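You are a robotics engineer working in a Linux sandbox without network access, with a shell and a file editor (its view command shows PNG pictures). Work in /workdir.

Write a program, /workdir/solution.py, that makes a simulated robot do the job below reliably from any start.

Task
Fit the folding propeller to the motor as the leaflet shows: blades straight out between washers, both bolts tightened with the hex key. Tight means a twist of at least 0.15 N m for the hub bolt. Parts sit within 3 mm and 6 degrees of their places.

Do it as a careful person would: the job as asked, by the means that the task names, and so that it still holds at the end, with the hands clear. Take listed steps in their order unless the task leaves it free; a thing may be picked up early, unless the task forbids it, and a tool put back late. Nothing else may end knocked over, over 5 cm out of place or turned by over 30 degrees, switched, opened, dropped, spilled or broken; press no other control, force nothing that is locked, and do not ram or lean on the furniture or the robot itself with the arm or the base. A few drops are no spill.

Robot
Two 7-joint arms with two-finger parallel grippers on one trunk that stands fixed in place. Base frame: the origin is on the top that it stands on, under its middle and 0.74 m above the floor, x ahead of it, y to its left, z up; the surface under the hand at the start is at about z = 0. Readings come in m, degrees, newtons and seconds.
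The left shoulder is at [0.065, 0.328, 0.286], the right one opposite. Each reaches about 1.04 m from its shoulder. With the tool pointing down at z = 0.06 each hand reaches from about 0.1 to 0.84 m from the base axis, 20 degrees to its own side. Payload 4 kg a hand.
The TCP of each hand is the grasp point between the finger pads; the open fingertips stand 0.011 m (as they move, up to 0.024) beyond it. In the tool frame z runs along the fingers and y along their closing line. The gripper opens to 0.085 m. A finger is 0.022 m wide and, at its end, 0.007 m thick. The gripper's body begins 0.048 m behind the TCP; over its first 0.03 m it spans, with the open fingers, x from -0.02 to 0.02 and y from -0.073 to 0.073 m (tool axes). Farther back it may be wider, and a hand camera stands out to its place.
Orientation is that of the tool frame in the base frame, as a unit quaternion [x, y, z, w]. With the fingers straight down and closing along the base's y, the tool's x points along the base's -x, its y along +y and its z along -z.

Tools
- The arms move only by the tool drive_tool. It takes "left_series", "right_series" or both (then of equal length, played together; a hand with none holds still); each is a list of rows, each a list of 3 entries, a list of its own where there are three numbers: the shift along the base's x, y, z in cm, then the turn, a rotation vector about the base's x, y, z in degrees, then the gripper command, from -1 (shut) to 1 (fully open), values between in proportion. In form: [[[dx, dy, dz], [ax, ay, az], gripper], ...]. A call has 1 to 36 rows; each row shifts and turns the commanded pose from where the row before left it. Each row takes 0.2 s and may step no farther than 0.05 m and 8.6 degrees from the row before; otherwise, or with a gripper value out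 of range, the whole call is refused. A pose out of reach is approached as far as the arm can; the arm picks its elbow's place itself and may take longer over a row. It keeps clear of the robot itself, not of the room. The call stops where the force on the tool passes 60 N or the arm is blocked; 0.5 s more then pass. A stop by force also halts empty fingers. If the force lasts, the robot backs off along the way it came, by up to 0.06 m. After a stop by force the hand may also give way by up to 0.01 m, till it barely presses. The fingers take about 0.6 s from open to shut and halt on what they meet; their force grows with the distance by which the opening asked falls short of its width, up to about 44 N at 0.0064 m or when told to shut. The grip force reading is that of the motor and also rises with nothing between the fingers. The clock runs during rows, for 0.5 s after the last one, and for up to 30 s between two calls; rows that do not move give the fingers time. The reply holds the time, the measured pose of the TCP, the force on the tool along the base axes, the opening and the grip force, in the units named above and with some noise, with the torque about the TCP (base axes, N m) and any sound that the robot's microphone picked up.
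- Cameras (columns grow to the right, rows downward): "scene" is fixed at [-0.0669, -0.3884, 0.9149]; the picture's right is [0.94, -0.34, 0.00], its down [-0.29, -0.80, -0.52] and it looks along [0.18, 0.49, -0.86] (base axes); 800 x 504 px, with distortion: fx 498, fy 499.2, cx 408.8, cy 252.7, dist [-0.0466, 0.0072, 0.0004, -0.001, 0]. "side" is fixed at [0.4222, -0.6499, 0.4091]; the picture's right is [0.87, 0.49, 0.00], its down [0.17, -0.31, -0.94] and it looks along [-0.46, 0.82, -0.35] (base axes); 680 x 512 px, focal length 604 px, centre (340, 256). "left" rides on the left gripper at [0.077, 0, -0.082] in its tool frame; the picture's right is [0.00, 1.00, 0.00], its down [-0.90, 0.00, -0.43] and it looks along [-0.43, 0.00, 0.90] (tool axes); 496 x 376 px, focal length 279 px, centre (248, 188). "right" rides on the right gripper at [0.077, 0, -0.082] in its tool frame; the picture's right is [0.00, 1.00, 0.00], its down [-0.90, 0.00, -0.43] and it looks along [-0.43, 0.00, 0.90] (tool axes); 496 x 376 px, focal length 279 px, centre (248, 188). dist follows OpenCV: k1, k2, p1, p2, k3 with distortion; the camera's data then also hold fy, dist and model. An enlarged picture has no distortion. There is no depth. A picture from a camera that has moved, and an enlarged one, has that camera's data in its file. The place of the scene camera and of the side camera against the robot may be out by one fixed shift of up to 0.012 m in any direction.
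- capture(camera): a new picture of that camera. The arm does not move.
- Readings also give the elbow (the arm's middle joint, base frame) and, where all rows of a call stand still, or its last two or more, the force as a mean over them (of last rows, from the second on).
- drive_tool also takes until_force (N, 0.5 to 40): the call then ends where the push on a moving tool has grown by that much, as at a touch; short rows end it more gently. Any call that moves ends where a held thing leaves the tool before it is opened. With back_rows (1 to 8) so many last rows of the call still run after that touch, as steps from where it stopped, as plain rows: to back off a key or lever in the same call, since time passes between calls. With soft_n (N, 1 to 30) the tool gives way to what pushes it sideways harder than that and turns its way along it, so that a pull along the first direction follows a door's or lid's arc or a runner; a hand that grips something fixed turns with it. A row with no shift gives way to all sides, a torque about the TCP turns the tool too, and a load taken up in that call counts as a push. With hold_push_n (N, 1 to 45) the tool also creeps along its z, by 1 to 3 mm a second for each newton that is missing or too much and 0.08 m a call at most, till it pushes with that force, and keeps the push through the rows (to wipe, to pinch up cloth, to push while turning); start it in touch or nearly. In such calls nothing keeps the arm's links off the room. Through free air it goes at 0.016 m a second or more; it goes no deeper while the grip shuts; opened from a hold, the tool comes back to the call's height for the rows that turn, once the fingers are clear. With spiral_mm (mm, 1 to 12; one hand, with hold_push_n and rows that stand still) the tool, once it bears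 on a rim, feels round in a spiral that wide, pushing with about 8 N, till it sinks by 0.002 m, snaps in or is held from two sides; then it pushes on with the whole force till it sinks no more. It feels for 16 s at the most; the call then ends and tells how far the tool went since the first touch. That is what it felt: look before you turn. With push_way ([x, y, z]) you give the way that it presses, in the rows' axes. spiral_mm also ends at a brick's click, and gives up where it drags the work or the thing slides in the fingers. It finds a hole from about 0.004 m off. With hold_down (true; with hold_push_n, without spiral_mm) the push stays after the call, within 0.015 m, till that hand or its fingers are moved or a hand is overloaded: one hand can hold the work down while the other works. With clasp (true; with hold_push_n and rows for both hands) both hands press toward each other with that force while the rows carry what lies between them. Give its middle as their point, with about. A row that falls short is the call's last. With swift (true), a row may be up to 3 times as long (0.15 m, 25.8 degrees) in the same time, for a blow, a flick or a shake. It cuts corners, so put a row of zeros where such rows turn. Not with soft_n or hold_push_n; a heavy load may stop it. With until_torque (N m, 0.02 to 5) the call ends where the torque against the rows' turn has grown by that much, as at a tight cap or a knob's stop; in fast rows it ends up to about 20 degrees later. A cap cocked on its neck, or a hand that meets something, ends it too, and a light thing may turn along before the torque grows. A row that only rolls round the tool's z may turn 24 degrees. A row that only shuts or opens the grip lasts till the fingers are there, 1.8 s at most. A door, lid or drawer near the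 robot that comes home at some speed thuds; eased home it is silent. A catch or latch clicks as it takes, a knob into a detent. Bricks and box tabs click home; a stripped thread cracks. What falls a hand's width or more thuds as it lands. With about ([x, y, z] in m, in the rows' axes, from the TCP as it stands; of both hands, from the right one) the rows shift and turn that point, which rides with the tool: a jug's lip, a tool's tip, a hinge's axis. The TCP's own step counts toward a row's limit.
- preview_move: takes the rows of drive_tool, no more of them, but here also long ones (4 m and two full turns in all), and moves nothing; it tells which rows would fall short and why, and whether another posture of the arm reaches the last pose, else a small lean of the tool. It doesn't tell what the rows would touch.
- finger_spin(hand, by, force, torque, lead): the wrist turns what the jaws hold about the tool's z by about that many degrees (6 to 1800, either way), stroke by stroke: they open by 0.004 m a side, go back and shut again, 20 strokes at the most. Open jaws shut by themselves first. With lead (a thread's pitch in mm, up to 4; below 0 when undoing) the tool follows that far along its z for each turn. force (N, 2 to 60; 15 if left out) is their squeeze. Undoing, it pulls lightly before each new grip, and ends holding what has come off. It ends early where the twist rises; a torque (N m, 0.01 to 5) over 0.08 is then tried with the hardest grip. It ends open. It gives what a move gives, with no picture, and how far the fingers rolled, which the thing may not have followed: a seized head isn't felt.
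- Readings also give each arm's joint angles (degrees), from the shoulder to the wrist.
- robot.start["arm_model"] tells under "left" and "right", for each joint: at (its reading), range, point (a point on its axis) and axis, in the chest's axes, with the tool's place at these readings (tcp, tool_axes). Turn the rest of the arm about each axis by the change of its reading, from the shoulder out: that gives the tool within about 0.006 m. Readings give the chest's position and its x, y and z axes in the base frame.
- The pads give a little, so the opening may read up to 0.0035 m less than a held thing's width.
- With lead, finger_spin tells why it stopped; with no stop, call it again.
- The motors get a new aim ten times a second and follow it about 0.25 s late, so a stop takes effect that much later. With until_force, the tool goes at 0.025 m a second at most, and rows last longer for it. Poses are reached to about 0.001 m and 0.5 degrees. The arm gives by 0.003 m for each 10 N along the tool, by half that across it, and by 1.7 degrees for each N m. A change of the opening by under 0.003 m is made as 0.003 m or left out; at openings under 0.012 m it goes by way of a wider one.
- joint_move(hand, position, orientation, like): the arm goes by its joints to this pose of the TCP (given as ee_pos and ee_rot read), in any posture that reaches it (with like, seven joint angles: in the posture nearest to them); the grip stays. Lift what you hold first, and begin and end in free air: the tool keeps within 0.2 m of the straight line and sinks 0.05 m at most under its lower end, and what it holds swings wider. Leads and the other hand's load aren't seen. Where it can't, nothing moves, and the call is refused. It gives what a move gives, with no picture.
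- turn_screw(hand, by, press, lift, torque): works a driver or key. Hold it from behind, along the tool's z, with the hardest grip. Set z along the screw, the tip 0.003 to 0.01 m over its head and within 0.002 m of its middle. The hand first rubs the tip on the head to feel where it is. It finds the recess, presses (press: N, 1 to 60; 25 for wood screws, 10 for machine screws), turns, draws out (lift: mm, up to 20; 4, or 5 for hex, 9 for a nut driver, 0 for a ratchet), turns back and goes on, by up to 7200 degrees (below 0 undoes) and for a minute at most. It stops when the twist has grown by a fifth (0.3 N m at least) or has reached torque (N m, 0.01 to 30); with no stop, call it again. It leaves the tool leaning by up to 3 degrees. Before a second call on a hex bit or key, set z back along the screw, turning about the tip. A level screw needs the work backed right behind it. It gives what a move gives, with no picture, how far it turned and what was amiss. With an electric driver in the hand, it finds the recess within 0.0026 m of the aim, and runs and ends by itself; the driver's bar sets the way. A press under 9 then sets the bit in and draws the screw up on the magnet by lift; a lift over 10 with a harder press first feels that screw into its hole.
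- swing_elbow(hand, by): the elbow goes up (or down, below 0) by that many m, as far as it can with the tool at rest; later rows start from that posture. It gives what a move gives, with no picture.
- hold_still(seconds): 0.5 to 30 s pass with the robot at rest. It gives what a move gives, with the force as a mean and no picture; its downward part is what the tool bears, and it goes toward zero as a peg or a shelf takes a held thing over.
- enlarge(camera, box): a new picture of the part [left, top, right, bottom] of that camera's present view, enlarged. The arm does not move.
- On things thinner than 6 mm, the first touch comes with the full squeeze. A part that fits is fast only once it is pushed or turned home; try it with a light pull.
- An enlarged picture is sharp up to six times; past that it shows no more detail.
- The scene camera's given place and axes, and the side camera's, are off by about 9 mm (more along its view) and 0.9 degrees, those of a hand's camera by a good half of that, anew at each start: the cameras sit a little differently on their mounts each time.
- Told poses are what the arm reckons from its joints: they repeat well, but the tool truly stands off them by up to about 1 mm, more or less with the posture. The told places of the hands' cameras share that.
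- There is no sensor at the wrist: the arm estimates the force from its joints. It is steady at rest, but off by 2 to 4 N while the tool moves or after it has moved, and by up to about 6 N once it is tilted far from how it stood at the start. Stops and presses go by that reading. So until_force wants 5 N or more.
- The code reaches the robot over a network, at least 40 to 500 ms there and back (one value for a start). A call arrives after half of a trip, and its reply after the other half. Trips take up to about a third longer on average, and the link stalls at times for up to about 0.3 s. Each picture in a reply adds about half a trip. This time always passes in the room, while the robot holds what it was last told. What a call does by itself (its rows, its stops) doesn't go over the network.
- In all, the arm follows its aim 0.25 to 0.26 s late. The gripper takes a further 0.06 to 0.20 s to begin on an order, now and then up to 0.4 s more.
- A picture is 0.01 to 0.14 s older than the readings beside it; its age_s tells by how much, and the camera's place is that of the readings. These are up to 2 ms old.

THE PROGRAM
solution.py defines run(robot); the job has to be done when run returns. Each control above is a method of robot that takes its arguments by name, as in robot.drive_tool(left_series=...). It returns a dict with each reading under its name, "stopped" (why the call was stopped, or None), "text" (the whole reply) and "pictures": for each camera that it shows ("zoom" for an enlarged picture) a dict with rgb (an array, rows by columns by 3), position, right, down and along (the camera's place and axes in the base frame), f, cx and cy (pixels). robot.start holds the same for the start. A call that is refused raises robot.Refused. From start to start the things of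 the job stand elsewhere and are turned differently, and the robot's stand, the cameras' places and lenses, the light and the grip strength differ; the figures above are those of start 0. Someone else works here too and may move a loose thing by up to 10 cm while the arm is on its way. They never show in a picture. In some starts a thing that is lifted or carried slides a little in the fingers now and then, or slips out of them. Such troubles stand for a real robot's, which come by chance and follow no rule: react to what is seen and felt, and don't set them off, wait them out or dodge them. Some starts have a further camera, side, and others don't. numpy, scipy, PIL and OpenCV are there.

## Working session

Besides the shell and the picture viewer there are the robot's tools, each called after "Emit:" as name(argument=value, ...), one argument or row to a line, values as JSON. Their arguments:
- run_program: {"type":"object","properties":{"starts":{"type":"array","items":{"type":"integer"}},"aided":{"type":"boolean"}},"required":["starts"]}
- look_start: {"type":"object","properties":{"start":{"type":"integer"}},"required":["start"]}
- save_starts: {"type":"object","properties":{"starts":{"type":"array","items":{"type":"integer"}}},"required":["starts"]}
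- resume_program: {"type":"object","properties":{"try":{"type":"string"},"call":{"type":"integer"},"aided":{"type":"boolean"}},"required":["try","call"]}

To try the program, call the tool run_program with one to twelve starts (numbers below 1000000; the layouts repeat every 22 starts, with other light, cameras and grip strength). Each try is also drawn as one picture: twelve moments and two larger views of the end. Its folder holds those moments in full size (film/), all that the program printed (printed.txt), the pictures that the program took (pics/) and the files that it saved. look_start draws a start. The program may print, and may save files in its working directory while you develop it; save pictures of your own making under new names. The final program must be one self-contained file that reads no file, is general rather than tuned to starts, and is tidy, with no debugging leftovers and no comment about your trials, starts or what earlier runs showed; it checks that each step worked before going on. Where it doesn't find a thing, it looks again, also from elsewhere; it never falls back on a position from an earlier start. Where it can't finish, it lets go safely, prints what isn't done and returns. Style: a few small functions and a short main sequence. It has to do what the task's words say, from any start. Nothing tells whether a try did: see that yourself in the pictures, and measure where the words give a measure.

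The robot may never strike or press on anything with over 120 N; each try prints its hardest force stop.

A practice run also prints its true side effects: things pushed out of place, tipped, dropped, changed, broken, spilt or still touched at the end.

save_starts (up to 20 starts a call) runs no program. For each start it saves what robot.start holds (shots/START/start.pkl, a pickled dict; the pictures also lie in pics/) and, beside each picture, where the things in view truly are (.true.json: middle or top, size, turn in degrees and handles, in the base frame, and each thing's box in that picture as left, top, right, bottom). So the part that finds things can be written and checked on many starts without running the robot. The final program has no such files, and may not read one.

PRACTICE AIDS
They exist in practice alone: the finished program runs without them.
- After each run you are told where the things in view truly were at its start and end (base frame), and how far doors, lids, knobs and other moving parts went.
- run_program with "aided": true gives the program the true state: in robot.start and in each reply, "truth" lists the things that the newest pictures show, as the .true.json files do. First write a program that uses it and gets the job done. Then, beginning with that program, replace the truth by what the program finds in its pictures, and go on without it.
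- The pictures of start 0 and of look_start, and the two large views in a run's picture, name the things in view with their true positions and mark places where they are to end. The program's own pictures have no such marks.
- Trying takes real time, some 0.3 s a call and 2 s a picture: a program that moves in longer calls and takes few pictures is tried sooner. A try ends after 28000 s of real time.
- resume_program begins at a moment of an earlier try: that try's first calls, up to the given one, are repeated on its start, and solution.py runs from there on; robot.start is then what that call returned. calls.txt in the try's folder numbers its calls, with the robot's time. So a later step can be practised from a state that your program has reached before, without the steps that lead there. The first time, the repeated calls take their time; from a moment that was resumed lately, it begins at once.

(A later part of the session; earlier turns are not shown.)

```bash
cd /workdir; cp solution.py dev/fallback1.py; cp -r dev/src dev/src_bak10; cat dev/src/c_pictures.py dev/src/d_arms.py
```

```text
# ---------------------------------------------------------------- pictures

Fit = namedtuple("Fit", "pose quality seen")    # quality: share of the edges in view that were found
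HUES = {"red": (-14, 10, 0.55), "orange": (11, 33, 0.5), "yellow": (37, 60, 0.5), "green": (100, 160, 0.17),
        "blue": (205, 235, 0.45)}       # from, to, least saturation


class View:
    """One picture with the pose of its camera (x right, y down, z along the view)."""

    def __init__(self, picture, camera):
        self.rgb, self.camera = np.asarray(picture["rgb"]), camera
        self.focal, self.centre = picture["f"], np.array([picture["cx"], picture["cy"]]) - 0.5
        self.size = np.array(self.rgb.shape[1::-1])
        self.smooth = cv2.GaussianBlur(np.sqrt(self.rgb.astype(np.float32) * 255), (0, 0), 0.9)
        self.hand = []      # solids of the robot that stand in the way

    @cached_property
    def colours(self):
        """For each colour, the pixels that show it."""
        hue, strength, value = cv2.split(cv2.cvtColor(cv2.blur(self.rgb, (2, 2)) / np.float32(255), cv2.COLOR_RGB2HSV))
        found = {name: ((hue - low) % 360 < high - low) & (strength > least) for name, (low, high, least) in HUES.items()}
        dark = value < 0.75 * np.median(value[found["green"]] if found["green"].any() else value)
        found.update(dim=dark, dark=dark & (strength < 0.25) & ~found["green"], grey=~dark & (strength < 0.17))
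        return {name: pixels.astype(np.float32) for name, pixels in found.items()}

    def project(self, points):
        p = (points - self.camera[:3, 3]) @ self.camera[:3, :3]
        return p[..., :2] / np.maximum(p[..., 2:], 5) * self.focal + self.centre

    def ground(self, pixel, z):
        """The point at height z that a pixel shows."""
        ray = self.camera[:3, :3] @ np.r_[(pixel - self.centre) / self.focal, 1]
        return self.camera[:3, 3] + ray * (z - self.camera[2, 3]) / ray[2]

    def scale(self, point):
        """Pixels for each mm at a point."""
        return self.focal / max(5, (point - self.camera[:3, 3]) @ self.camera[:3, 2])

    def sample(self, image, pixels):
        pixels = pixels.astype(np.float32)
        return cv2.remap(image, pixels[..., 0], pixels[..., 1], cv2.INTER_LINEAR, borderMode=cv2.BORDER_REPLICATE)

    def brightness(self, points):
        return self.sample(self.smooth, self.project(points)[None])[0].mean(1)

    def cover(self, solids, rim=3):
        """For each pixel, the top height of the solids that it shows, with a rim round them."""
        return cv2.dilate(heights(solids, self.project, self.size), np.ones((2 * rim + 1,) * 2, np.uint8))

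    def shows(self, points, mask):
        """Which points are in the picture and not under something in the mask."""
        pixels = self.project(points)
        inside = ((pixels > 3) & (pixels < self.size - 4)).all(-1)
        column, row = np.moveaxis(np.where(inside[..., None], pixels, 0).astype(int), -1, 0)
        return inside & (mask[row, column] <= np.maximum(points[..., 2], 0))


def tints(rgb):
    """For each pixel, how much redder than blue it is, and how much greener than red."""
    red, green, blue = cv2.split(cv2.medianBlur(np.float32(rgb), 5) + 5)
    return np.dstack([(red - blue) / (red + blue), (green - red) / (green + red)])


def cream_first(rgb, grey):
    """Dims all in a picture that lacks the cream tint by which a washer differs from bright metal. grey: the camera's own tints."""
    warm, green = np.moveaxis(tints(rgb) - grey, 2, 0)
    cream = np.interp(warm, (0.02, 0.055, 0.15, 0.2), (0, 1, 1, 0)) * np.interp(green, (-0.09, -0.06, 0.02, 0.05), (0, 1, 1, 0))
    return np.uint8(rgb * (0.4 + 0.6 * cream * (rgb.max(2) > 60))[..., None])


def along_loop(view, T, loop, polarity):
    """Rows of point, outward direction in the picture and polarity, every few pixels round a loop."""
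    pixels = view.project(put(T, loop)).clip(-3000, 3000)
    sides = np.roll(pixels, -1, 0) - pixels
    lengths = norm(sides, axis=1) + 1e-9
    ends = np.cumsum(lengths)
    marks = np.arange(0.5, ends[-1], np.clip(ends[-1] / 60, 2, 5))
    i = np.searchsorted(ends, marks)
    share = 1 - (ends[i] - marks) / lengths[i]
    points = loop[i] + share[:, None] * (np.roll(loop, -1, 0)[i] - loop[i])
    way = np.sign(np.sum(pixels[:, 0] * sides[:, 1] - pixels[:, 1] * sides[:, 0]))
    return np.c_[points, way * sides[i, ::-1] * (1, -1) / lengths[i, None], np.full(len(i), polarity)]


def model_edges(view, shape, T, mask):
    """The edges of a shape at pose T that the view should show."""
    facing = not shape.solids or T[:3, 2] @ (view.camera[:3, 3] - T[:3, 3]) > 0.25 * distance(view.camera, T)
    rows = [along_loop(view, T, loop, polarity) for loop, polarity in shape.rims if facing]
    hulls = [view.project(put(T, solid)).astype(np.float32) for solid, _ in shape.outlined]
    whole = view.cover(shape.placed(T), 0) if hulls else None
    for (solid, polarity), pixels in zip(shape.outlined, hulls):
        edge = along_loop(view, T, solid[cv2.convexHull(pixels, returnPoints=False)[:, 0]], polarity)
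        if len(edge):
            beyond = view.project(put(T, edge[:, :3])) + 3 * edge[:, 3:5]
            rows.append(edge[view.sample(whole, beyond[None])[0] == 0])
    rows = np.vstack(rows + [np.zeros((0, 6))])
    return rows[view.shows(put(T, rows[:, :3]), mask)]


def contrast(change, polarity):
    """Edge strength from the colour change outward, counting only the right sense."""
    return norm(change, axis=-1) * (polarity * change.sum(-1) <= 0)


def nearest_edges(view, pixels, rows, span):
    """For each model point, the offset to the likeliest edge within span pixels, and its strength."""
    steps = np.arange(-span - 1.5, span + 1.6, 0.5)
    profile = view.sample(view.smooth, pixels[:, None] + steps[:, None] * rows[:, None, 3:5])
    power = contrast(profile[:, 4:] - profile[:, :-4], rows[:, 5:]) / 2
    left, middle, right, steps = power[:, :-2], power[:, 1:-1], power[:, 2:], steps[3:-3]
    peak = (middle >= left) & (middle > right)
    best = np.argmax(peak * np.sqrt(middle) * np.exp(-0.5 * (steps / span) ** 2), 1)
    a, b, c, is_peak = (v[np.arange(len(best)), best] for v in (left, middle, right, peak))
    return steps[best] + 0.25 * (a - c) / np.minimum(a - 2 * b + c, -1e-6), b * is_peak


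def slide(view, shape, T, mask, reach):
    """Slides a shape over the picture by up to reach mm. Gives its best score and pose."""
    rows = model_edges(view, shape, T, mask)
    if len(rows) < 12:
        return 0.0, T
    rows = rows[::len(rows) // 90 + 1]
    middle = put(T, rows[:, :3]).mean(0)
    span = reach * view.scale(middle)
    stride = max(1.0, span / 16)
    steps = np.arange(-int(span / stride), int(span / stride) + 1) * stride
    shifts = np.array(list(product(steps, steps)))
    pixels, across = view.project(put(T, rows[:, :3])) + shifts[:, None], rows[:, 3:5] * max(1.2, 0.75 * stride)
    change = view.sample(view.smooth, pixels + across) - view.sample(view.smooth, pixels - across)
    power = contrast(change, rows[:, 5])
    scores = (power / (power + 25)).mean(1) * (1 - 0.15 * (norm(shifts, axis=1) / max(span, 1)) ** 2)
    best = np.argmax(scores)
    ray = middle - view.camera[:3, 3]
    sideways = view.camera[:3, :2] @ shifts[best] / view.scale(middle)
    if ray[2] < -0.5 * norm(ray):
        sideways -= ray * sideways[2] / ray[2]
    return scores[best], at(*sideways) @ T


def refine(sights, shape, T, doubt):
    """Pulls a pose onto the edges in one or more views, each with its mask. doubt: its uncertainty, as a step."""
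    def offsets(s):
        return np.hstack([(view.project(put(nudged(T, s), rows[:, :3])) * rows[:, 3:5]).sum(1) for view, rows in edges])

    step, stiffness = np.zeros(6), np.diag(1 / np.square(doubt))
    for span in (6, 3, 2, None):
        S = nudged(T, step)
        edges = [(view, rows) for view, mask in sights if len(rows := model_edges(view, shape, S, mask)) >= 12]
        if not edges:
            return Fit(T, 0.0, 0)
        found, power = np.hstack([nearest_edges(view, view.project(put(S, rows[:, :3])), rows, span or 3) for view, rows in edges])
        if span is None:
            near = abs(found) < np.clip(0.3 * edges[0][0].scale(T[:3, 3]), 1.3, 2.5)
            return Fit(S, np.mean(near & (power > 2.5)), len(found))
        wanted = offsets(step) + found
        for _ in range(5):
            error = offsets(step) - wanted
            slope = np.stack([(offsets(step + d) - wanted - error) / 0.01 for d in 0.01 * np.eye(6)], 1)
            weight = power / (power + 6) / (1 + (error / (0.25 * span)) ** 2) * min(1, 60 / len(found)) * 2
            step = step - np.linalg.solve(slope.T * weight @ slope + stiffness,
                                          slope.T * weight @ error + stiffness @ step)


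def match(view, shape, guesses, reach, doubt, hidden=()):
    """The best fit of a shape within reach mm of any of the guessed poses."""
    mask = view.cover([*view.hand, *hidden])
    fits = (refine([(view, mask)], shape, slide(view, shape, T, mask, reach)[1], doubt) for T in guesses)
    return max(fits, key=lambda fit: fit.quality * min(fit.seen, 130))


def agreement(views, shape, poses):
    """For each of many poses, how well the colours in the views agree with the shape's paint."""
    shares, masks = [], [view.cover(view.hand, 5) for view in views]
    for colour, marks in shape.paint:
        points = marks @ poses[:, :3, :3].transpose(0, 2, 1) + poses[:, None, :3, 3]
        seen = np.array([view.shows(points, mask) for view, mask in zip(views, masks)])
        right = np.array([view.sample(view.colours[colour], view.project(points)) for view in views])
        shares.append((seen * right).sum((0, 2)) / np.maximum(seen.sum((0, 2)), 0.5 * len(marks)))
    return np.mean(shares, 0)


def best_painted(views, shape, poses, spread):
    """The pose near any of the given ones, within a step of about the spread, that agrees best with the colours."""
    for scale in (1, 0.5, 0.25, 0.1):
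        best = np.array(poses)[np.argsort(agreement(views, shape, np.array(poses)))[-20:]]
        poses = [nudged(T, DICE.normal(0, scale, 6) * spread) for T in best for _ in range(20)] + list(best)
    scores = agreement(views, shape, np.array(poses))
    return scores.max(), poses[np.argmax(scores)]


# ---------------------------------------------------------------- arms

OPEN = 85.0
PARKED = np.array([32.0, -32, 95, 75, -25, 95, 0])      # upper arm leaning away from the work


def camera_pose(picture):
    T = np.eye(4)
    T[:3, :3] = Rotation.from_matrix(np.c_[picture["right"], picture["down"], picture["along"]]).as_matrix()
    T[:3, 3] = 1000 * np.asarray(picture["position"])
    return T


class Chain:
    """Forward and inverse kinematics of one arm."""

    def __init__(self, start, side):
        model, chest = start["arm_model"][side], 1000 * np.array(start["chest position"])
        self.read_at, self.limits = np.array(model["at"]), np.array(model["range"])
        self.pivots = 1000 * np.array(model["point"]) + chest
        self.axes = np.array(model["axis"]) / norm(model["axis"], axis=1)[:, None]
        self.tool = pose(1000 * np.array(model["tcp"]) + chest,
                         Rotation.from_matrix(np.transpose(model["tool_axes"])).as_rotvec(degrees=True))
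        (self.upright,), (pivots,), (axes,) = self.forward(np.zeros((1, 7)))
        self.senses = np.sign(axes.sum(1))
        self.shoulder = np.r_[pivots[0, :2], pivots[1, 2]]
        self.lengths = np.diff([*pivots[[1, 3, 5], 2], self.upright[2, 3]])

    def forward(self, postures):
        """Tool poses, joint places and joint axes for rows of joint angles."""
        T, pivots, axes = np.tile(np.eye(4), (len(postures), 1, 1)), [], []
        for pivot, axis, angles in zip(self.pivots, self.axes, (postures - self.read_at).T):
            pivots.append(T[:, :3, :3] @ pivot + T[:, :3, 3])
            axes.append(T[:, :3, :3] @ axis)
            T[:, :3, :3] = T[:, :3, :3] @ rotations(axis, angles)
            T[:, :3, 3] = pivots[-1] - T[:, :3, :3] @ pivot
        return T @ self.tool, np.stack(pivots, 1), np.stack(axes, 1)

    def postures(self, T, swivels=np.arange(-75, 76, 15)):
        """Joint angles that reach T, for each elbow swivel and branch, or None beyond reach."""
        upper, fore, hand = self.lengths
        wrist = T[:3, 3] - hand * T[:3, 2] - self.shoulder
        line = wrist / norm(wrist)
        foot = (upper ** 2 - fore ** 2 + wrist @ wrist) / (2 * norm(wrist))
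        if abs(foot) >= upper:
            return None
        up = np.array([-1e-3, 0, 1]) - line[2] * line
        elbow = foot * line + np.sqrt(upper ** 2 - foot ** 2) * rotations(line, swivels) @ (up / norm(up))
        y, z, rows = (0, 1, 0), (0, 0, 1), []
        for front in (1, -1):
            q1, q2 = heading(front * elbow.T), front * np.degrees(np.arccos((elbow[:, 2] / upper).clip(-1, 1)))
            R = rotations(z, q1) @ rotations(y, q2)
            forearm = np.einsum("nji,nj->in", R, wrist - elbow)
            q3, q4 = heading(forearm), np.degrees(np.arctan2(norm(forearm[:2], axis=0), forearm[2]))
            W = (R @ rotations(z, q3) @ rotations(y, q4)).transpose(0, 2, 1) @ T[:3, :3] @ self.upright[:3, :3].T
            for bend in (1, -1):
                q6 = bend * np.degrees(np.arccos(W[:, 2, 2].clip(-1, 1)))
                rows.append(np.c_[q1, q2, q3, q4, heading(bend * W[:, :2, 2].T), q6,
                                  heading(bend * (W[:, 2, :2] * (-1, 1)).T)])
        return self.polished(np.vstack(rows) * self.senses, T)

    def polished(self, postures, T, steps=2):
        """Newton steps from postures that nearly reach the pose T, or each its own."""
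        for _ in range(steps):
            tools, pivots, axes = self.forward(postures)
            turn = np.cross(tools[:, :3, :3], T[..., :3, :3], axis=-2).sum(2) / 2
            error = np.c_[(T[..., :3, 3] - tools[:, :3, 3]) / 300, turn]
            slope = np.dstack([np.cross(axes, tools[:, None, :3, 3] - pivots) / 300, axes])
            pull = np.linalg.solve(slope.transpose(0, 2, 1) @ slope + 1e-3 * np.eye(6), error[..., None])
            postures = postures + np.degrees(slope @ pull)[..., 0]
        return (postures + 180) % 360 - 180

    def slack(self, postures):
        """How far each posture is from the nearest end of a joint."""
        return np.minimum(postures - self.limits[:, 0], self.limits[:, 1] - postures).min(-1)

    def column(self):
        """Balls for the base and shoulder, which never move."""
        x, y, z = self.shoulder
        return np.vstack([beads((x, y, 0), (x, y, z), 47), beads((x - 35, y, 20), (x - 35, y, 70), 33)])

    def links(self, pivots):
        """Balls for the upper arm (the first eight) and the forearm, for each set of joint places."""
        upper = np.linspace(pivots[:, 1], pivots[:, 3], 9, axis=1)[:, 1:]
        fore = np.linspace(pivots[:, 3], pivots[:, 5], 8, axis=1)[:, 1:]
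        radii = np.r_[56, 52, 48, 48, 48, 48, 52, 60, 52, 46, 42, 42, 42, 44, 48]
        return np.dstack([np.hstack([upper, fore]), np.tile(radii, (len(pivots), 1))])

    def balls(self, posture):
        """Balls round the whole arm and its hand."""
        (tool,), pivots, _ = self.forward(posture[None])
        wrist, middle, tip = put(tool, [(0, 0, -self.lengths[2]), (25, 0, -130), (0, 0, -10)])
        return np.vstack([self.column(), self.links(pivots)[0], beads(wrist, middle, 50), beads(middle, tip, 85)])


class Arm:
    """One arm with its gripper and camera."""

    def __init__(self, robot, side):
        self.robot, self.side, self.chain = robot, side, Chain(robot.start, side)
        self.grip = 1.0
        self.part, self.in_hand = None, None        # what it holds, and its pose in the tool's frame
        self.least_gap = 0.0                        # fingers closer than this have lost it
        self.greys = []                             # the tints of grey things in each of the camera's pictures
        self.note(robot.start)
        self.aim = self.tool                        # the commanded pose
        self.mount = inv(self.tool) @ camera_pose(robot.start["pictures"][side])

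    @property
    def busy(self):
        return bool(np.abs(self.joints - PARKED).max() > 12)

    @property
    def held(self):
        """The pose of what the hand holds."""
        return self.tool @ self.in_hand

    def note(self, reply):
        def read(name):
            return np.array(reply[f"{self.side}_{name}"], float)

        self.tool = pose(1000 * read("ee_pos"), Rotation.from_quat(read("ee_rot")).as_rotvec(degrees=True))
        self.joints, self.gap = read("joint angles"), 1000 * read("finger_gap")
        self.force, self.moment = read("ft_force"), read("moment")

    def call(self, control, path=(), **arguments):
        """Runs a control that commands the poses of a path. Gives why it was stopped, or None."""
        reply = getattr(self.robot, control)(**arguments)
        self.note(reply)
        stopped, path = reply["stopped"], [self.aim, *path]
        self.aim = min(path, key=self.miss) if stopped else path[-1]
        if self.miss(self.aim) > 4 or stopped and "measured" in stopped:
            self.aim = self.tool
        if self.part:
            self.part.pose = self.held
            if self.gap < self.least_gap:
                lost, self.part = self.part, None
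                raise Lost(lost)
        return stopped

    def miss(self, T):
        return norm(step_between(self.tool, T) * (1, 1, 1, 2, 2, 2))

    def drive(self, steps, **options):
        steps = np.array(steps, float)
        rows = [[(step[:3] / 10).tolist(), step[3:].tolist(), self.grip] for step in steps]
        path = accumulate(np.repeat(steps / 10, 10, axis=0), nudged, initial=self.aim)
        return self.call("drive_tool", path, **{f"{self.side}_series": rows}, **options)

    def move(self, T, stride=12.0, **options):
        """Goes straight to the pose T, by at most stride mm in each row."""
        step = step_between(self.aim, T)
        count = min(36, int(max(norm(step[:3]) / stride, norm(step[3:]) / 5)) + 1)
        return self.drive([step / count] * count, **options)

    def bring(self, T, **options):
        """Takes what the hand holds straight to the pose T."""
        return self.move(T @ inv(self.in_hand), **options)

    def rise_to(self, z):
        self.move(at(z=max(0, z - self.aim[2, 3])) @ self.aim)

    def swing(self, posture):
        T = self.chain.forward(posture[None])[0][0]
        return self.call("joint_move", [T], hand=self.side, position=(T[:3, 3] / 1000).tolist(),
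                         orientation=Rotation.from_matrix(T[:3, :3]).as_quat().tolist(), like=posture.tolist())

    def jaws(self, *gaps):
        """Opens or shuts the fingers to each of the gaps in turn."""
        rows = [[[0, 0, 0], [0, 0, 0], float(2 * gap / OPEN - 1)] for gap in gaps]
        if rows[-1][2] != self.grip:
            self.grip = rows[-1][2]
            self.call("drive_tool", **{f"{self.side}_series": rows})

    def view(self, picture):
        view = View(picture, self.tool @ self.mount)
        view.hand = [put(self.tool, solid) for solid in finger_solids(self.gap)]
        return view

    def snap(self):
        view = self.view(self.robot.capture(camera=self.side)["pictures"][self.side])
        if (grey := view.colours["grey"] > 0).any():
            self.greys.append(np.percentile(tints(view.rgb)[grey], 35, axis=0))
        return view

    def zoom(self, points, margin, shape=None):
        """An enlarged picture of what lies within a margin of one or more points, made plain for the shape that is sought."""
        whole, points = self.wide_view, np.reshape(points, (-1, 3))
        whole.camera = self.tool @ self.mount
        pixels = whole.project(points)
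        share = (np.ptp(pixels, axis=0) + 2 * margin * whole.scale(points.mean(0))) / whole.size
        half = whole.size / 2 * np.clip(share.max(), 0.17, 0.99)
        middle = np.clip((pixels.min(0) + pixels.max(0)) / 2, half, whole.size - half)
        box = np.r_[middle - half, middle + half].round().astype(int).tolist()
        picture = self.robot.enlarge(camera=self.side, box=box)["pictures"]["zoom"]
        if shape is WASHER:
            picture = {**picture, "rgb": cream_first(picture["rgb"], np.median(self.greys, 0))}
        return self.view(picture)

    def calibrate(self):
        """Finds how the camera really sits on the hand, from how it sees the finger pads."""
        self.wide_view, told = self.snap(), self.mount[:3, :3]
        for gap in (66, 58, 74, 66):
            self.jaws(gap)
            self.call("hold_still", seconds=0.5)
            view = self.zoom(self.tool[:3, 3], gap / 2 + 12)
            view.hand = []
            guesses = [at(*view.camera[:3, 2] * depth) @ self.tool for depth in range(-16, 17, 2)]
            fit = match(view, pad_marks(self.gap), guesses, 20, (4, 4, 4, 0.7, 0.7, 0.7))
            self.mount = inv(fit.pose) @ view.camera
            if fit.quality > 0.85:
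                return
            self.mount[:3, :3] = told
        raise Trouble(f"the {self.side} camera does not show the fingers clearly")
```

```bash
cd /workdir; cat dev/src/e_room.py dev/src/f_planning.py
```

```text
# ---------------------------------------------------------------- room

FAR = 25.0                  # clearances beyond this are all alike
SELF_MARGIN = 13.0          # what the robot keeps between its own parts
ZONE = (-220.0, 560.0)      # the arms stay between these x
HEADROOM = 135.0            # upper arms and forearms stay above all that lies on the table


class Thing:
    """A shape at a pose."""

    def __init__(self, shape, T):
        self.shape, self.pose = shape, T
        self.step = None        # the step that has brought it to its seat
        self.face_up = True     # None while it is not known
        self.tight = False

    def solids(self):
        return self.shape.placed(self.pose)

    def middle(self):
        return put(self.pose, self.shape.points.mean(0))

    def is_fallen(self):
        return self.shape in LYING and slant(self.pose) > 30

    def balls(self, margin):
        points = put(self.pose, self.shape.points)
        return np.c_[points, np.full(len(points), max(margin, 10) if self.shape is LEAFLET else margin)]


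class Room:
    """The arms, and all that is known to stand round them."""

    def __init__(self, robot):
        self.arms = [Arm(robot, "left"), Arm(robot, "right")]
        self.things = []
        self.table = None           # the corners of the top
        self.unknown = 285.0        # things not yet found may stand this high
        self.key_seat = None        # how the key stood in the tray at first
        self.misses = []            # the stops at which a hand has failed to take a part
        self.finds = []             # the places at which a search has ended
        self.setbacks = 0           # failures since the last step that worked

    def every(self, shape):
        return [thing for thing in self.things if thing.shape is shape]

    def the(self, shape):
        return self.every(shape)[0]

    def other(self, arm):
        return self.arms[arm is self.arms[0]]

    def lacks(self, shape):
        return len(self.every(shape)) < COUNT[shape]

    def add(self, shape, poses):
        """Takes in new things at these poses, till none of that shape is lacking."""
        poses = iter(poses)
        while self.lacks(shape) and (T := next(poses, None)) is not None:
            thing = Thing(shape, T)
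            if all(norm(thing.middle() - known.middle()) > 12 for known in self.every(shape)):
                self.things.append(thing)

    def lies_open(self, thing):
        """Whether no other part is over a thing's middle."""
        offsets = np.vstack([other.balls(0)[:, :3] for other in self.things if other not in (thing, self.the(RIG))]) - thing.middle()
        return not ((norm(offsets[:, :2], axis=1) < 10) & (offsets[:, 2] > 0)).any()

    def is_under_blade(self, thing):
        """Whether a thing would meet a blade if it were lifted."""
        points, blades = thing.balls(0), np.vstack([blade.balls(0) for blade in self.every(BLADE)])
        return cdist(points[:, :2], blades[blades[:, 2] > points[:, 2].max() + 5, :2]).min(initial=FAR) < 6

    def misses_at(self, thing):
        return len([miss for miss in self.misses if distance(miss.pose, thing.pose) < 15])

    def solids(self, but=None):
        return [solid for thing in self.things if thing is not but for solid in thing.solids()]

    def room_round(self, thing, poses):
        """For each pose of a thing, how far it is, seen from above, from all others and from the table's edge."""
        def cells(points):
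            return (points[..., :2] / 2 + 600).clip(0, 1199).astype(int)

        table = heights([np.c_[self.table[:, 0], np.ones(len(self.table))]], cells, (1200, 1200))
        bare = table * (heights(self.solids(but=thing) + self.robot_solids(), cells, (1200, 1200)) == 0)
        spread = 2 * cv2.distanceTransform(bare.astype(np.uint8), cv2.DIST_L2, 3)
        return np.array([spread.T[tuple(cells(put(T, thing.shape.points[::9])).T)].min() for T in poses])

    def from_edge(self, point):
        """How far a point is inside the edge of the table."""
        return cv2.pointPolygonTest(self.table, (float(point[0]), float(point[1])), True)

    def on_table(self, point, margin=-10.0):
        return self.from_edge(point) > margin

    def robot_solids(self):
        """The parts of the robot that stand on the table."""
        columns = [rod(52, 0, 330, *arm.chain.shoulder[:2]) for arm in self.arms]
        return columns + [rod(52, 0, 45), block((-120, 67), (-32, 32), (85, 112)), rod(40, 0, 90)]


def box_clearance(T, boxes, balls, floor):
    """How far boxes in the frame T are from the balls and from a level floor. A gap to the floor is sure, and counts more."""
    lowest = (put(T, boxes[:, :3])[:, 2] - boxes[:, 3:6] @ abs(T[2, :3]) - boxes[:, 6]).min()
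    balls = balls[balls[:, 2] + balls[:, 3] > lowest - FAR]
    local, sizes = (balls[:, :3] - T[:3, 3]) @ T[:3, :3], boxes[:, 3:6] + boxes[:, 6:]
    room = balls[:, 3:] + FAR
    near = ((local > (boxes[:, :3] - sizes).min(0) - room) & (local < (boxes[:, :3] + sizes).max(0) + room)).all(1)
    return min(max(lowest - floor, 5 * (lowest - floor)), (box_distance(local[near], boxes) - balls[near, 3]).min(initial=FAR))


class Space:
    """The free space round one arm, with the other arm in a given posture."""

    def __init__(self, room, arm, margin=0.0, other=PARKED, without=None):
        self.room, self.arm, self.floor = room, arm, room.unknown if margin else 0.0
        self.known = {}     # stops that have been worked out
        robot = np.vstack([MAST, room.other(arm).chain.balls(other)]) + (0, 0, 0, SELF_MARGIN)
        things = [thing.balls(margin) for thing in room.things if thing is not without]
        self.column = arm.chain.column() + (0, 0, 0, SELF_MARGIN)
        self.balls = np.vstack([robot, self.column, *things])
        self.tall = np.vstack([robot, *(thing.balls(20) for thing in room.every(LEAFLET))])

    def for_hand(self, T, boxes):
        x = put(T, boxes[:, :3])[:, 0]
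        return min(box_clearance(T, boxes, self.balls, self.floor), x.min() - 40 - ZONE[0], ZONE[1] - 40 - x.max())

    def for_links(self, postures, boxes):
        """For each posture, the clearance of the upper arm and the forearm."""
        tools, pivots, _ = self.arm.chain.forward(postures)
        links = self.arm.chain.links(pivots)
        middles, radii = links[..., :3], links[..., 3]

        def to_balls(balls):
            return (cdist(middles.reshape(-1, 3), balls[:, :3]) - balls[:, 3]).min(1).reshape(radii.shape)

        upper = (middles[:, :8] - tools[:, None, :3, 3]) @ tools[:, :3, :3]
        to_hand = box_distance(upper.reshape(-1, 3), boxes).reshape(-1, 8) - SELF_MARGIN
        x, z = middles[..., 0], middles[..., 2]
        around = np.minimum.reduce([to_balls(self.tall), x - ZONE[0], ZONE[1] - x, z - HEADROOM])
        return np.hstack([around - radii, to_hand - radii[:, :8], (to_balls(self.column) - radii)[:, 8:]]).min(1)

    def on_the_way(self, postures):
        """The least clearance of the arm, its hand and what it holds, over a row of postures."""
        arm, boxes = self.arm, hand_boxes(self.arm.gap)
        least = min(self.for_links(postures, boxes).min(), arm.chain.slack(postures).min())
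        tools, pivots, _ = arm.chain.forward(postures)
        for T, links in zip(tools, arm.chain.links(pivots)):
            least = min(least, self.for_hand(T, boxes))
            if arm.part:
                balls = np.vstack([self.balls, links + (0, 0, 0, SELF_MARGIN)])
                least = min(least, box_clearance(T @ arm.in_hand, arm.part.shape.boxes, balls, self.floor),
                            (self.room.from_edge(T[:, 3]) - 90) / 3)
            if least < -FAR:
                break
        return least


# ---------------------------------------------------------------- planning

RISE = 60.0         # each pick and each placing begins this far above its pose
LOOKING = 46.0      # there the fingers open this wide, for the camera to see between them
TILTS = (0, 15, 25, 35, 45, -15, -30)
STEEP = (45, 50, 55)        # the tilts for a part that is to be turned over
TIP_IN_SIGHT = ((0, -15), (-10, -15), (-8, -8), (0, -25))       # place along the key's handle, and tilt

# in_hand: the part's pose in the tool's frame; drop: how far above its seat the part is let go;
# delve: how much further the fingertips feel for the ground, where the part is too thin to be caught above it
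Grasp = namedtuple("Grasp", "in_hand width opening drop merit delve", defaults=[0])
Stop = namedtuple("Stop", "merit arm grasp pose posture")       # pose: the part's, turned as the hand meets it
Move = namedtuple("Move", "merit first second")                 # the stops at which a part is picked and set down


def finest(options):
    """The option of the highest merit, or None."""
    return max(filter(None, options), key=lambda option: option[0], default=None)


def grasp(point, yaw, tilt, sink, width, merit=0.0, spare=12.0, drop=0.0, inward=None, part=at()):
    """Fingers either side of a point. Their lowest corner is sink below it, and inward from it along their tips."""
    sine, cosine = abs(np.sin(np.radians(tilt))), np.cos(np.radians(tilt))
    inward = inward or min(11.0, 0.5 * sink / max(sine, 1e-6))
    contact = (np.sign(tilt) * (inward - 11), 0, finger_reach(width) - (sink - inward * sine) / cosine)
    tool = at(*point, yaw) @ pointing_down(tilt) @ at(*np.negative(contact))
    merit -= abs(tilt - 25) / 8 + 4 * (tilt < 0) + max(10 - spare, 0) / 2
    return Grasp(inv(tool) @ part, width, width + spare, drop, merit)


def raising_grasps(height, yaw, width):
    """Slanted grasps of a bolt or the key, at a height on it, that clear the ground both while it lies and when it stands."""
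    for tilt, spare in product((45, 50, 55, 60, -30, -35, -40, -45), (10, 6)):
        inward, merit = 22 - 5 / np.cos(np.radians(tilt)), -abs(abs(tilt - 10) - 45) / 3
        yield grasp((0, 0, height), yaw, tilt, inward * abs(np.sin(np.radians(tilt))), width, merit, spare, 1.5, inward)


def shifting_grasps():
    """Grasps of a lying bolt: across its head, end to end, and across its shank."""
    for way, tilt, spare in product((0, 180), (*TILTS, 55), (10, 6)):
        inward = np.clip(90 / (abs(tilt) + 1), 3, 11)
        for skew in (0, -25, 25):
            yield grasp((6, 0, 13), way + skew, tilt, 11, 13, -abs(skew) / 4, spare + abs(skew) / 12, 0, inward, BOLT_LYING)
        yield grasp((0, 0, 13), way + 90, tilt, 11.5, BOLT_LONG, -2, spare, 0, inward, BOLT_LYING)
        if tilt == 0:
            yield grasp((-10.5, 0, 10.5), way, tilt, 8.5, 8, -2, spare, part=BOLT_LYING)


def grasps(shape, start, goal):
    """The ways to hold a part that is to go from one pose to another."""
    if shape is WASHER:
        on_peg = abs(start[2, 3] - PEGS[0][2, 3]) < 1 or slant(start) > 10
        return ([grasp((0, 0, WASHER_THICK), 0, tilt, 4.5, 30, drop=3) for tilt in TILTS if on_peg] +
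                [grasp((0, 0, WASHER_THICK), 0, tilt, 1.9, 30, 2 * (tilt == 0) - 2, 7, 3, 0.5)._replace(delve=6)
                 for tilt in (0, 25, 35, 45, -30)])
    if shape is BLADE:
        if slant(goal) > 90:
            return [grasp((0, 0, ROOT_THICK), 180, tilt, 7, 32) for tilt in STEEP]
        by_root = [grasp((0, 0, ROOT_THICK), way + skew, tilt, 6, 32, -abs(skew) / 10, spare)
                   for way, skew, tilt, spare in product((0, 180), (0, -20, 20), TILTS, (12, 6))]
        return by_root + [grasp((x, 0, 6), way, tilt, 12, 41, -2, drop=8)
                          for way, tilt, x in product((0, 180), TILTS, (75, 110)) if goal[2, 3] == 0]
    if shape is PLATE and slant(goal) > 90:
        return [grasp((-22, 0, PLATE_THICK), 180, tilt, 6.5, 34) for tilt in STEEP]
    if shape is PLATE:
        return [grasp((x, 0, PLATE_THICK), 0, tilt, 5, 34, -abs(x) / 8, spare)
                for x, tilt, spare in product((0, -18, 18), TILTS, (12, 6))]
    if slant(start) < 30 and shape is BOLT:
        return [grasp((0, 0, BOLT_LONG), 0, tilt, 7, 13) for tilt in TILTS]
    if slant(start) < 30:
        return [grasp((x, 0, KEY_LONG), 0, tilt, 20, 18, x / 5) for x, tilt in TIP_IN_SIGHT]
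    if slant(goal) < 30:
        return list(raising_grasps(SHANK + 1.5, 0, 13) if shape is BOLT else raising_grasps(66, 90, 6.5))
    if shape is BOLT:
        return list(shifting_grasps())
    by_shaft = [grasp((x, 0, 10), way, tilt, 8, 6.5, x / 10, part=KEY_LYING) for x, way, tilt in product((-5, -35), (0, 180), TILTS)]
    return by_shaft + [grasp((28, y, 18), way, tilt, 12, 18, -3, part=KEY_LYING)
                       for y, way, tilt in product((-22, 22), (90, 270), (*TILTS, -45))]


def effort(a, b):
    """What it takes from a merit to go from one posture to another."""
    return np.abs(a - b) @ (1, 1, 1, 1, 1, 1, 0.3) / 60


def postures_for(space, poses, gap):
    """The postures at poses[0] from which the hand can pass through all the poses, each after its merit.

    A merit is 0 at best. After setbacks, chance has a say in it, so that the next plan is another one.
    """
    chain, boxes = space.arm.chain, hand_boxes(gap)
    clearance = 9.0
    for T in poses[::-1]:
        clearance = min(clearance, space.for_hand(T, boxes) if T[2, 2] < 0 else 0)
        if clearance < 0.5:
            return []
    sequence = [chain.postures(T) for T in poses]
    if any(postures is None for postures in sequence):
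        return []
    slack = np.min([chain.slack(postures) for postures in sequence], 0)
    jump = np.abs(np.diff(sequence, axis=0)).max((0, 2), initial=0)
    rows = np.flatnonzero((slack > 4) & (jump < 45))
    if len(rows) == 0:
        return []
    links = np.min([space.for_links(postures[rows], boxes) for postures in (sequence[0], sequence[-1])], 0)
    elbow = chain.forward(sequence[0])[1][:, 3, 2]
    merits = np.minimum(slack[rows] - 20, 0) / 4 + np.minimum(links - FAR, 0) / 5 + (elbow[rows] - elbow.max()) / 40
    merits += np.sqrt(clearance) - 3 - 3 * (sequence[0][rows, 5] < 0) - 3 * (sequence[0][rows, 1] < 0)
    return list(zip(merits[links >= 2] - space.room.setbacks * DICE.random(), sequence[0][rows[links >= 2]]))


def way_on(shape, T, grip):
    """Where the hand can't just let go of a part at the pose T and rise: its poses before it opens, and after."""
    tool = T @ inv(grip.in_hand)
    if shape is BLADE and slant(T) > 90:        # the blade swings down about its tip, turning between the fingers
        swung = [T @ at(BLADE_LONG) @ pose(turn=(0, angle, 0)) @ at(-BLADE_LONG) for angle in (11, 22, 33, 44)]
        return [at(*(S - T)[:3, 3]) @ tool for S in swung], []
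    if shape is KEY and slant(T) < 30 and grip.width < 10:      # the fingers are under its handle
        return [], [tool @ at(z=-back) for back in (35, 70)]
    return [], []


def stops_at(space, shape, T, grip):
    """Ways for a hand to meet a part at the pose T with this grasp. Those near one that has failed rank low."""
    def strain(turned):
        wrist = put(turned @ inv(grip.in_hand), (0, 0, -space.arm.chain.lengths[2]))
        return abs(norm(wrist - space.arm.chain.shoulder) - 420) + DICE.normal(0, 20 * space.room.setbacks)

    def by_turn():
        turns, askew = [T @ at(yaw=spin) for spin in shape.spins], 0.13 if shape.spins is ROUND else 0.7
        failed = [miss.pose @ inv(miss.grasp.in_hand) for miss in space.room.misses]
        for turned in sorted((S for S in turns if abs(S[2, :3] @ grip.in_hand[1, :3]) < askew), key=strain):
            tools = [at(z=z) @ turned @ inv(grip.in_hand) for z in (RISE, RISE / 2, 0)]
            found = postures_for(space, sum(way_on(shape, turned, grip), tools), grip.opening)
            if found and space.for_hand(tools[0], hand_boxes(LOOKING)) > 0:
                doubt = 4 * sum(norm(step_between(tools[-1], S)) < 20 for S in failed)
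                yield [Stop(merit + grip.merit - doubt, space.arm, grip, turned, posture) for merit, posture in found]
                if max(merit for merit, _ in found) - doubt > -1.5:
                    return

    case = (T.tobytes(), grip.in_hand.tobytes(), grip.opening)
    if case not in space.known:
        space.known[case] = sum(islice(by_turn(), 6), [])
    return space.known[case]


def best_move(spaces, shape, start, goal):
    """The best move of a part from one pose to another, by either arm, or None."""
    best, choices = None, product(spaces, grasps(shape, start, goal))
    for space, grip in sorted(choices, key=lambda choice: (-choice[1].merit, -choice[0].arm.busy)):
        if best and 2 * grip.merit < best.merit + 6:
            break
        firsts = stops_at(space, shape, start, grip)
        for second in firsts and stops_at(space, shape, at(z=grip.drop) @ goal, grip):
            merits = [first.merit for first in firsts] - effort(np.array([first.posture for first in firsts]), second.posture)
            best = finest([best, Move(merits.max() + second.merit, firsts[merits.argmax()], second)])
    return best


def resting_places(room, thing):
    """Free places on the table where a part can be put down to be taken anew, the near and roomy ones first."""
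    places = [at(*DICE.uniform((40, -850, 0, 0), (400, 850, 0, 360))) @ LYING.get(thing.shape, at()) for _ in range(6000)]
    places = [T for T in places if 40 < put(T, thing.shape.points[-1])[0] < 400]
    rooms, corners = room.room_round(thing, places), thing.shape.points[::40]
    merits = [min(free, 60) - distance(T, thing.pose) / 15 + DICE.normal(0, 15) for T, free in zip(places, rooms)]
    return [places[i] for i in np.argsort(merits)[::-1] if rooms[i] > 20 and min(map(room.from_edge, put(places[i], corners))) > 45][:60]


def on_end(shape, place):
    """The pose in which a blade or the plate stands on its end, past the upright, and will fall on a place turned over."""
    T = place @ at(shape.points[:, 0].max()) @ pose(turn=(0, 68, 0)) @ at(-shape.points[:, 0].max()) @ pose(turn=(180, 0, 0))
    return at(z=-put(T, shape.points)[:, 2].min()) @ T


def plan_move(room, thing, goals):
    """A move that takes a part to the first of the goals that it can, or else to a place on the way. Or None."""
    def to_goal(start):
        return next(filter(None, (best_move(spaces, thing.shape, start, goal) for goal in goals)), None)

    spaces, relays = [Space(room, arm, without=thing) for arm in room.arms], []
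    if (direct := to_goal(thing.pose)) or thing.shape in LYING and not thing.is_fallen():
        return direct
    for place in resting_places(room, thing):
        there = best_move(spaces, thing.shape, thing.pose, place)
        if onward := there and to_goal(place):
            relays.append(there._replace(merit=there.merit + onward.merit))
        if len(relays) == 4:
            break
    return finest(relays)


def open_shifts(room, thing):
    """The shifts by which a part can be dragged without meeting anything, those that end in the open first."""
    points = put(thing.pose, thing.shape.points)
    balls = np.vstack([MAST, *(arm.chain.column() for arm in room.arms), *(t.balls(0) for t in room.things if t is not thing)])
    heights_over = balls[:, 2] - points[:, 2].min()
    low, high = balls[(heights_over > 1) & (heights_over - balls[:, 3] < np.ptp(points[:, 2]) + 5)], balls[heights_over > 15]

    def gap(shift, some):
        return (cdist(points[::5, :2] + shift[:2], some[:, :2]) - some[:, 3]).min(initial=150)

    shifts = [shift for shift in np.vstack([circle(length, 0, corners=16) for length in (25, 60)])
              if min(map(room.from_edge, points[::9] + shift)) > min(35, *map(room.from_edge, points[::9]))
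              and min(gap(share * shift, low) for share in np.linspace(0.1, 1, 10)) > min(gap(0 * shift, low), 4) - 1]
    return sorted(shifts, key=lambda shift: DICE.normal(0, 3 * room.setbacks) - gap(shift, high))


def plan_drag(room, thing):
    """An arm, its posture, the pose in which its shut fingertips press on a part, and the shift that frees the part.

    The hand goes in by the way on which it comes out, so that it can reach under a blade.
    """
    top = thing.middle() * (1, 1, 0) + (0, 0, put(thing.pose, thing.shape.points)[:, 2].max())
    tools = [inv(grasp(top, yaw, tilt, 0, 0).in_hand) for yaw, tilt in product(ROUND, (0, 20, 35, 45, 55))]
    tools += [at(*-13 * tool[:2, 2]) @ tool for tool in tools if thing.shape is WASHER]         # on its near edge
    spaces = [Space(room, arm, without=thing) for arm in room.arms]
    ways = [(space, tool) for space, tool in product(spaces, tools) if postures_for(space, [tool], 0)]
    for shift in open_shifts(room, thing):
        path = np.array([at(*shift[:2] * share, z) for share, z in ((1, RISE), (1, 25), (1, 0), (0.5, 0), (0, 6), (0, 0))])
        if best := finest((merit, space.arm, posture, tool, shift)
                          for space, tool in ways for merit, posture in postures_for(space, path @ tool, 0)):
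            return best[1:]
    raise Lost(thing)       # it may not be there at all


def plan_swing(room, blade, goal):
    """An arm, its posture, and the tool poses in which it lifts a blade over its rest's lip and turns it about its post."""
    askew = heading((inv(goal) @ blade.pose)[:, 0])
    start = at(*(goal - blade.pose)[:3, 3]) @ blade.pose
    lift = 0 if any(bolt.tight for bolt in room.every(BOLT)) else 3.5
    raised = [goal @ at(yaw=yaw) @ pose(turn=(0, -lift, 0)) for yaw in np.linspace(askew, 0, int(abs(askew) / 6) + 2)]
    spaces, options = [Space(room, arm, without=blade) for arm in room.arms], []
    for space, (x, chord), way, tilt in product(spaces, ((75, 41), (115, 41), (180, 31)), (0, 180), TILTS):
        grip = grasp((x, 0, 6), way, tilt, 15, chord)
        tools = [T @ inv(grip.in_hand) for T in (at(z=RISE) @ start, start, *raised, goal, at(z=RISE) @ goal)]
        options += [(merit + grip.merit, space.arm, posture, tools) for merit, posture in postures_for(space, tools, 60)]
    if not options:
        raise Trouble("neither arm can get at a blade")
    return finest(options)[1:]


def steadied(arm, postures, rows):
    """Postures near the given ones in which the held part's pose has these third rows: its slant and its height."""
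    held = arm.chain.forward(postures)[0] @ arm.in_hand
    up = (held[:, :3, :3] @ rows[:, :3, None])[..., 0]
    axes = np.cross(up, (0, 0, 1)) + 1e-9
    lean = np.arctan2(norm(axes, axis=1), up[:, 2]) / norm(axes, axis=1)
    held[:, :3, :3], held[:, 2, 3] = Rotation.from_rotvec(axes * lean[:, None]).as_matrix() @ held[:, :3, :3], rows[:, 3]
    return arm.chain.polished(postures, held @ inv(arm.in_hand), 4)


def leg(arm, a, b, steady):
    """Postures from a to b, straight in the joints or, if steady, evenly in the held part's slant and height."""
    postures = np.linspace(a, b, int(np.abs(b - a) @ (9, 9, 7, 7, 5, 5, 3) / 15) + 2)
    if not steady:
        return postures
    first, last = arm.chain.forward(np.array([a, b]))[0] @ arm.in_hand
    return steadied(arm, postures, np.linspace(first[2], last[2], len(postures)))


def route(space, start, goal, steady):
    """Legs that lead from one posture to another through free space, or None."""
    def free(a, b):
        postures = leg(arm, a, b, steady)
        return np.abs(np.diff(postures, axis=0)).max() < 12 and space.on_the_way(postures) >= least

    def shortened(path):
        reach = next((i for i in range(len(path) - 1, 1, -1) if free(path[0], path[i])), 1)
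        return [leg(arm, path[0], path[reach], steady)] + (shortened(path[reach:]) if reach + 1 < len(path) else [])

    arm, trees = space.arm, [[[start]], [[goal]]]       # each tree a list of paths from its root
    least = min(0.0, *(space.on_the_way(posture[None]) for posture in (start, goal))) - 0.5
    for attempt in range(300 if steady else 600):
        grown, other = trees[attempt % 2], trees[1 - attempt % 2]
        path = grown[0]
        if attempt:
            aim = start + DICE.random() * (goal - start) + DICE.normal(0, 15 + attempt / 12, 7)
            path = min(grown, key=lambda p: norm(p[-1] - aim))
            aim = path[-1] + (aim - path[-1]) * min(1, DICE.uniform(15, 60) / norm(aim - path[-1]))
            if steady:
                row = (arm.chain.forward(grown[0][0][None])[0] @ arm.in_hand)[:, 2]
                aim = steadied(arm, aim[None], row + (0, 0, 0, DICE.uniform(0, 30 + attempt)))[0]
            if not free(path[-1], aim):
                continue
            path = path + [aim]
            grown.append(path)
        back = min(other, key=lambda p: norm(p[-1] - path[-1]))
        if free(path[-1], back[-1]):
            whole = path + back[::-1]
            return shortened(whole[::-1] if attempt % 2 else whole)
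    return None


def waypoints(chain, postures):
    """Those postures of a leg between which the joints can go straight, and the tool does nearly so."""
    tools, direct = (chain.forward(p)[0] for p in (postures, np.linspace(postures[0], postures[-1], len(postures))))
    half = len(postures) // 2
    stray = (norm(direct - tools, axis=1) @ (50, 50, 50, 1)).max()
    bulge = norm(direct[half, :3, 3] - direct[[0, -1], :3, 3].mean(0))
    if half < 2 or stray < 18 and bulge < 35 and np.abs(postures[-1] - postures[0]).max() < 130:
        return [postures[-1]]
    return waypoints(chain, postures[:half + 1]) + waypoints(chain, postures[half:])


def travel(room, arm, goal):
    """Takes an arm to a posture, after parking the other one. What it holds is carried level where that can be."""
    other = room.other(arm)
    if goal is not PARKED and other.busy:
        travel(room, other, PARKED)
    for _ in range(4):
        space = Space(room, arm, 15, other.joints, arm.part)
        legs = arm.part and route(space, arm.joints, goal, True) or route(space, arm.joints, goal, False)
        if not legs:
            break
        with suppress(arm.robot.Refused):
            for posture in [posture for postures in legs for posture in waypoints(arm.chain, postures)]:
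                if stopped := arm.swing(posture):
                    raise Trouble(f"the {arm.side} arm was stopped on its way: {stopped}")
            return
    raise Trouble(f"the {arm.side} arm finds no free way")
```

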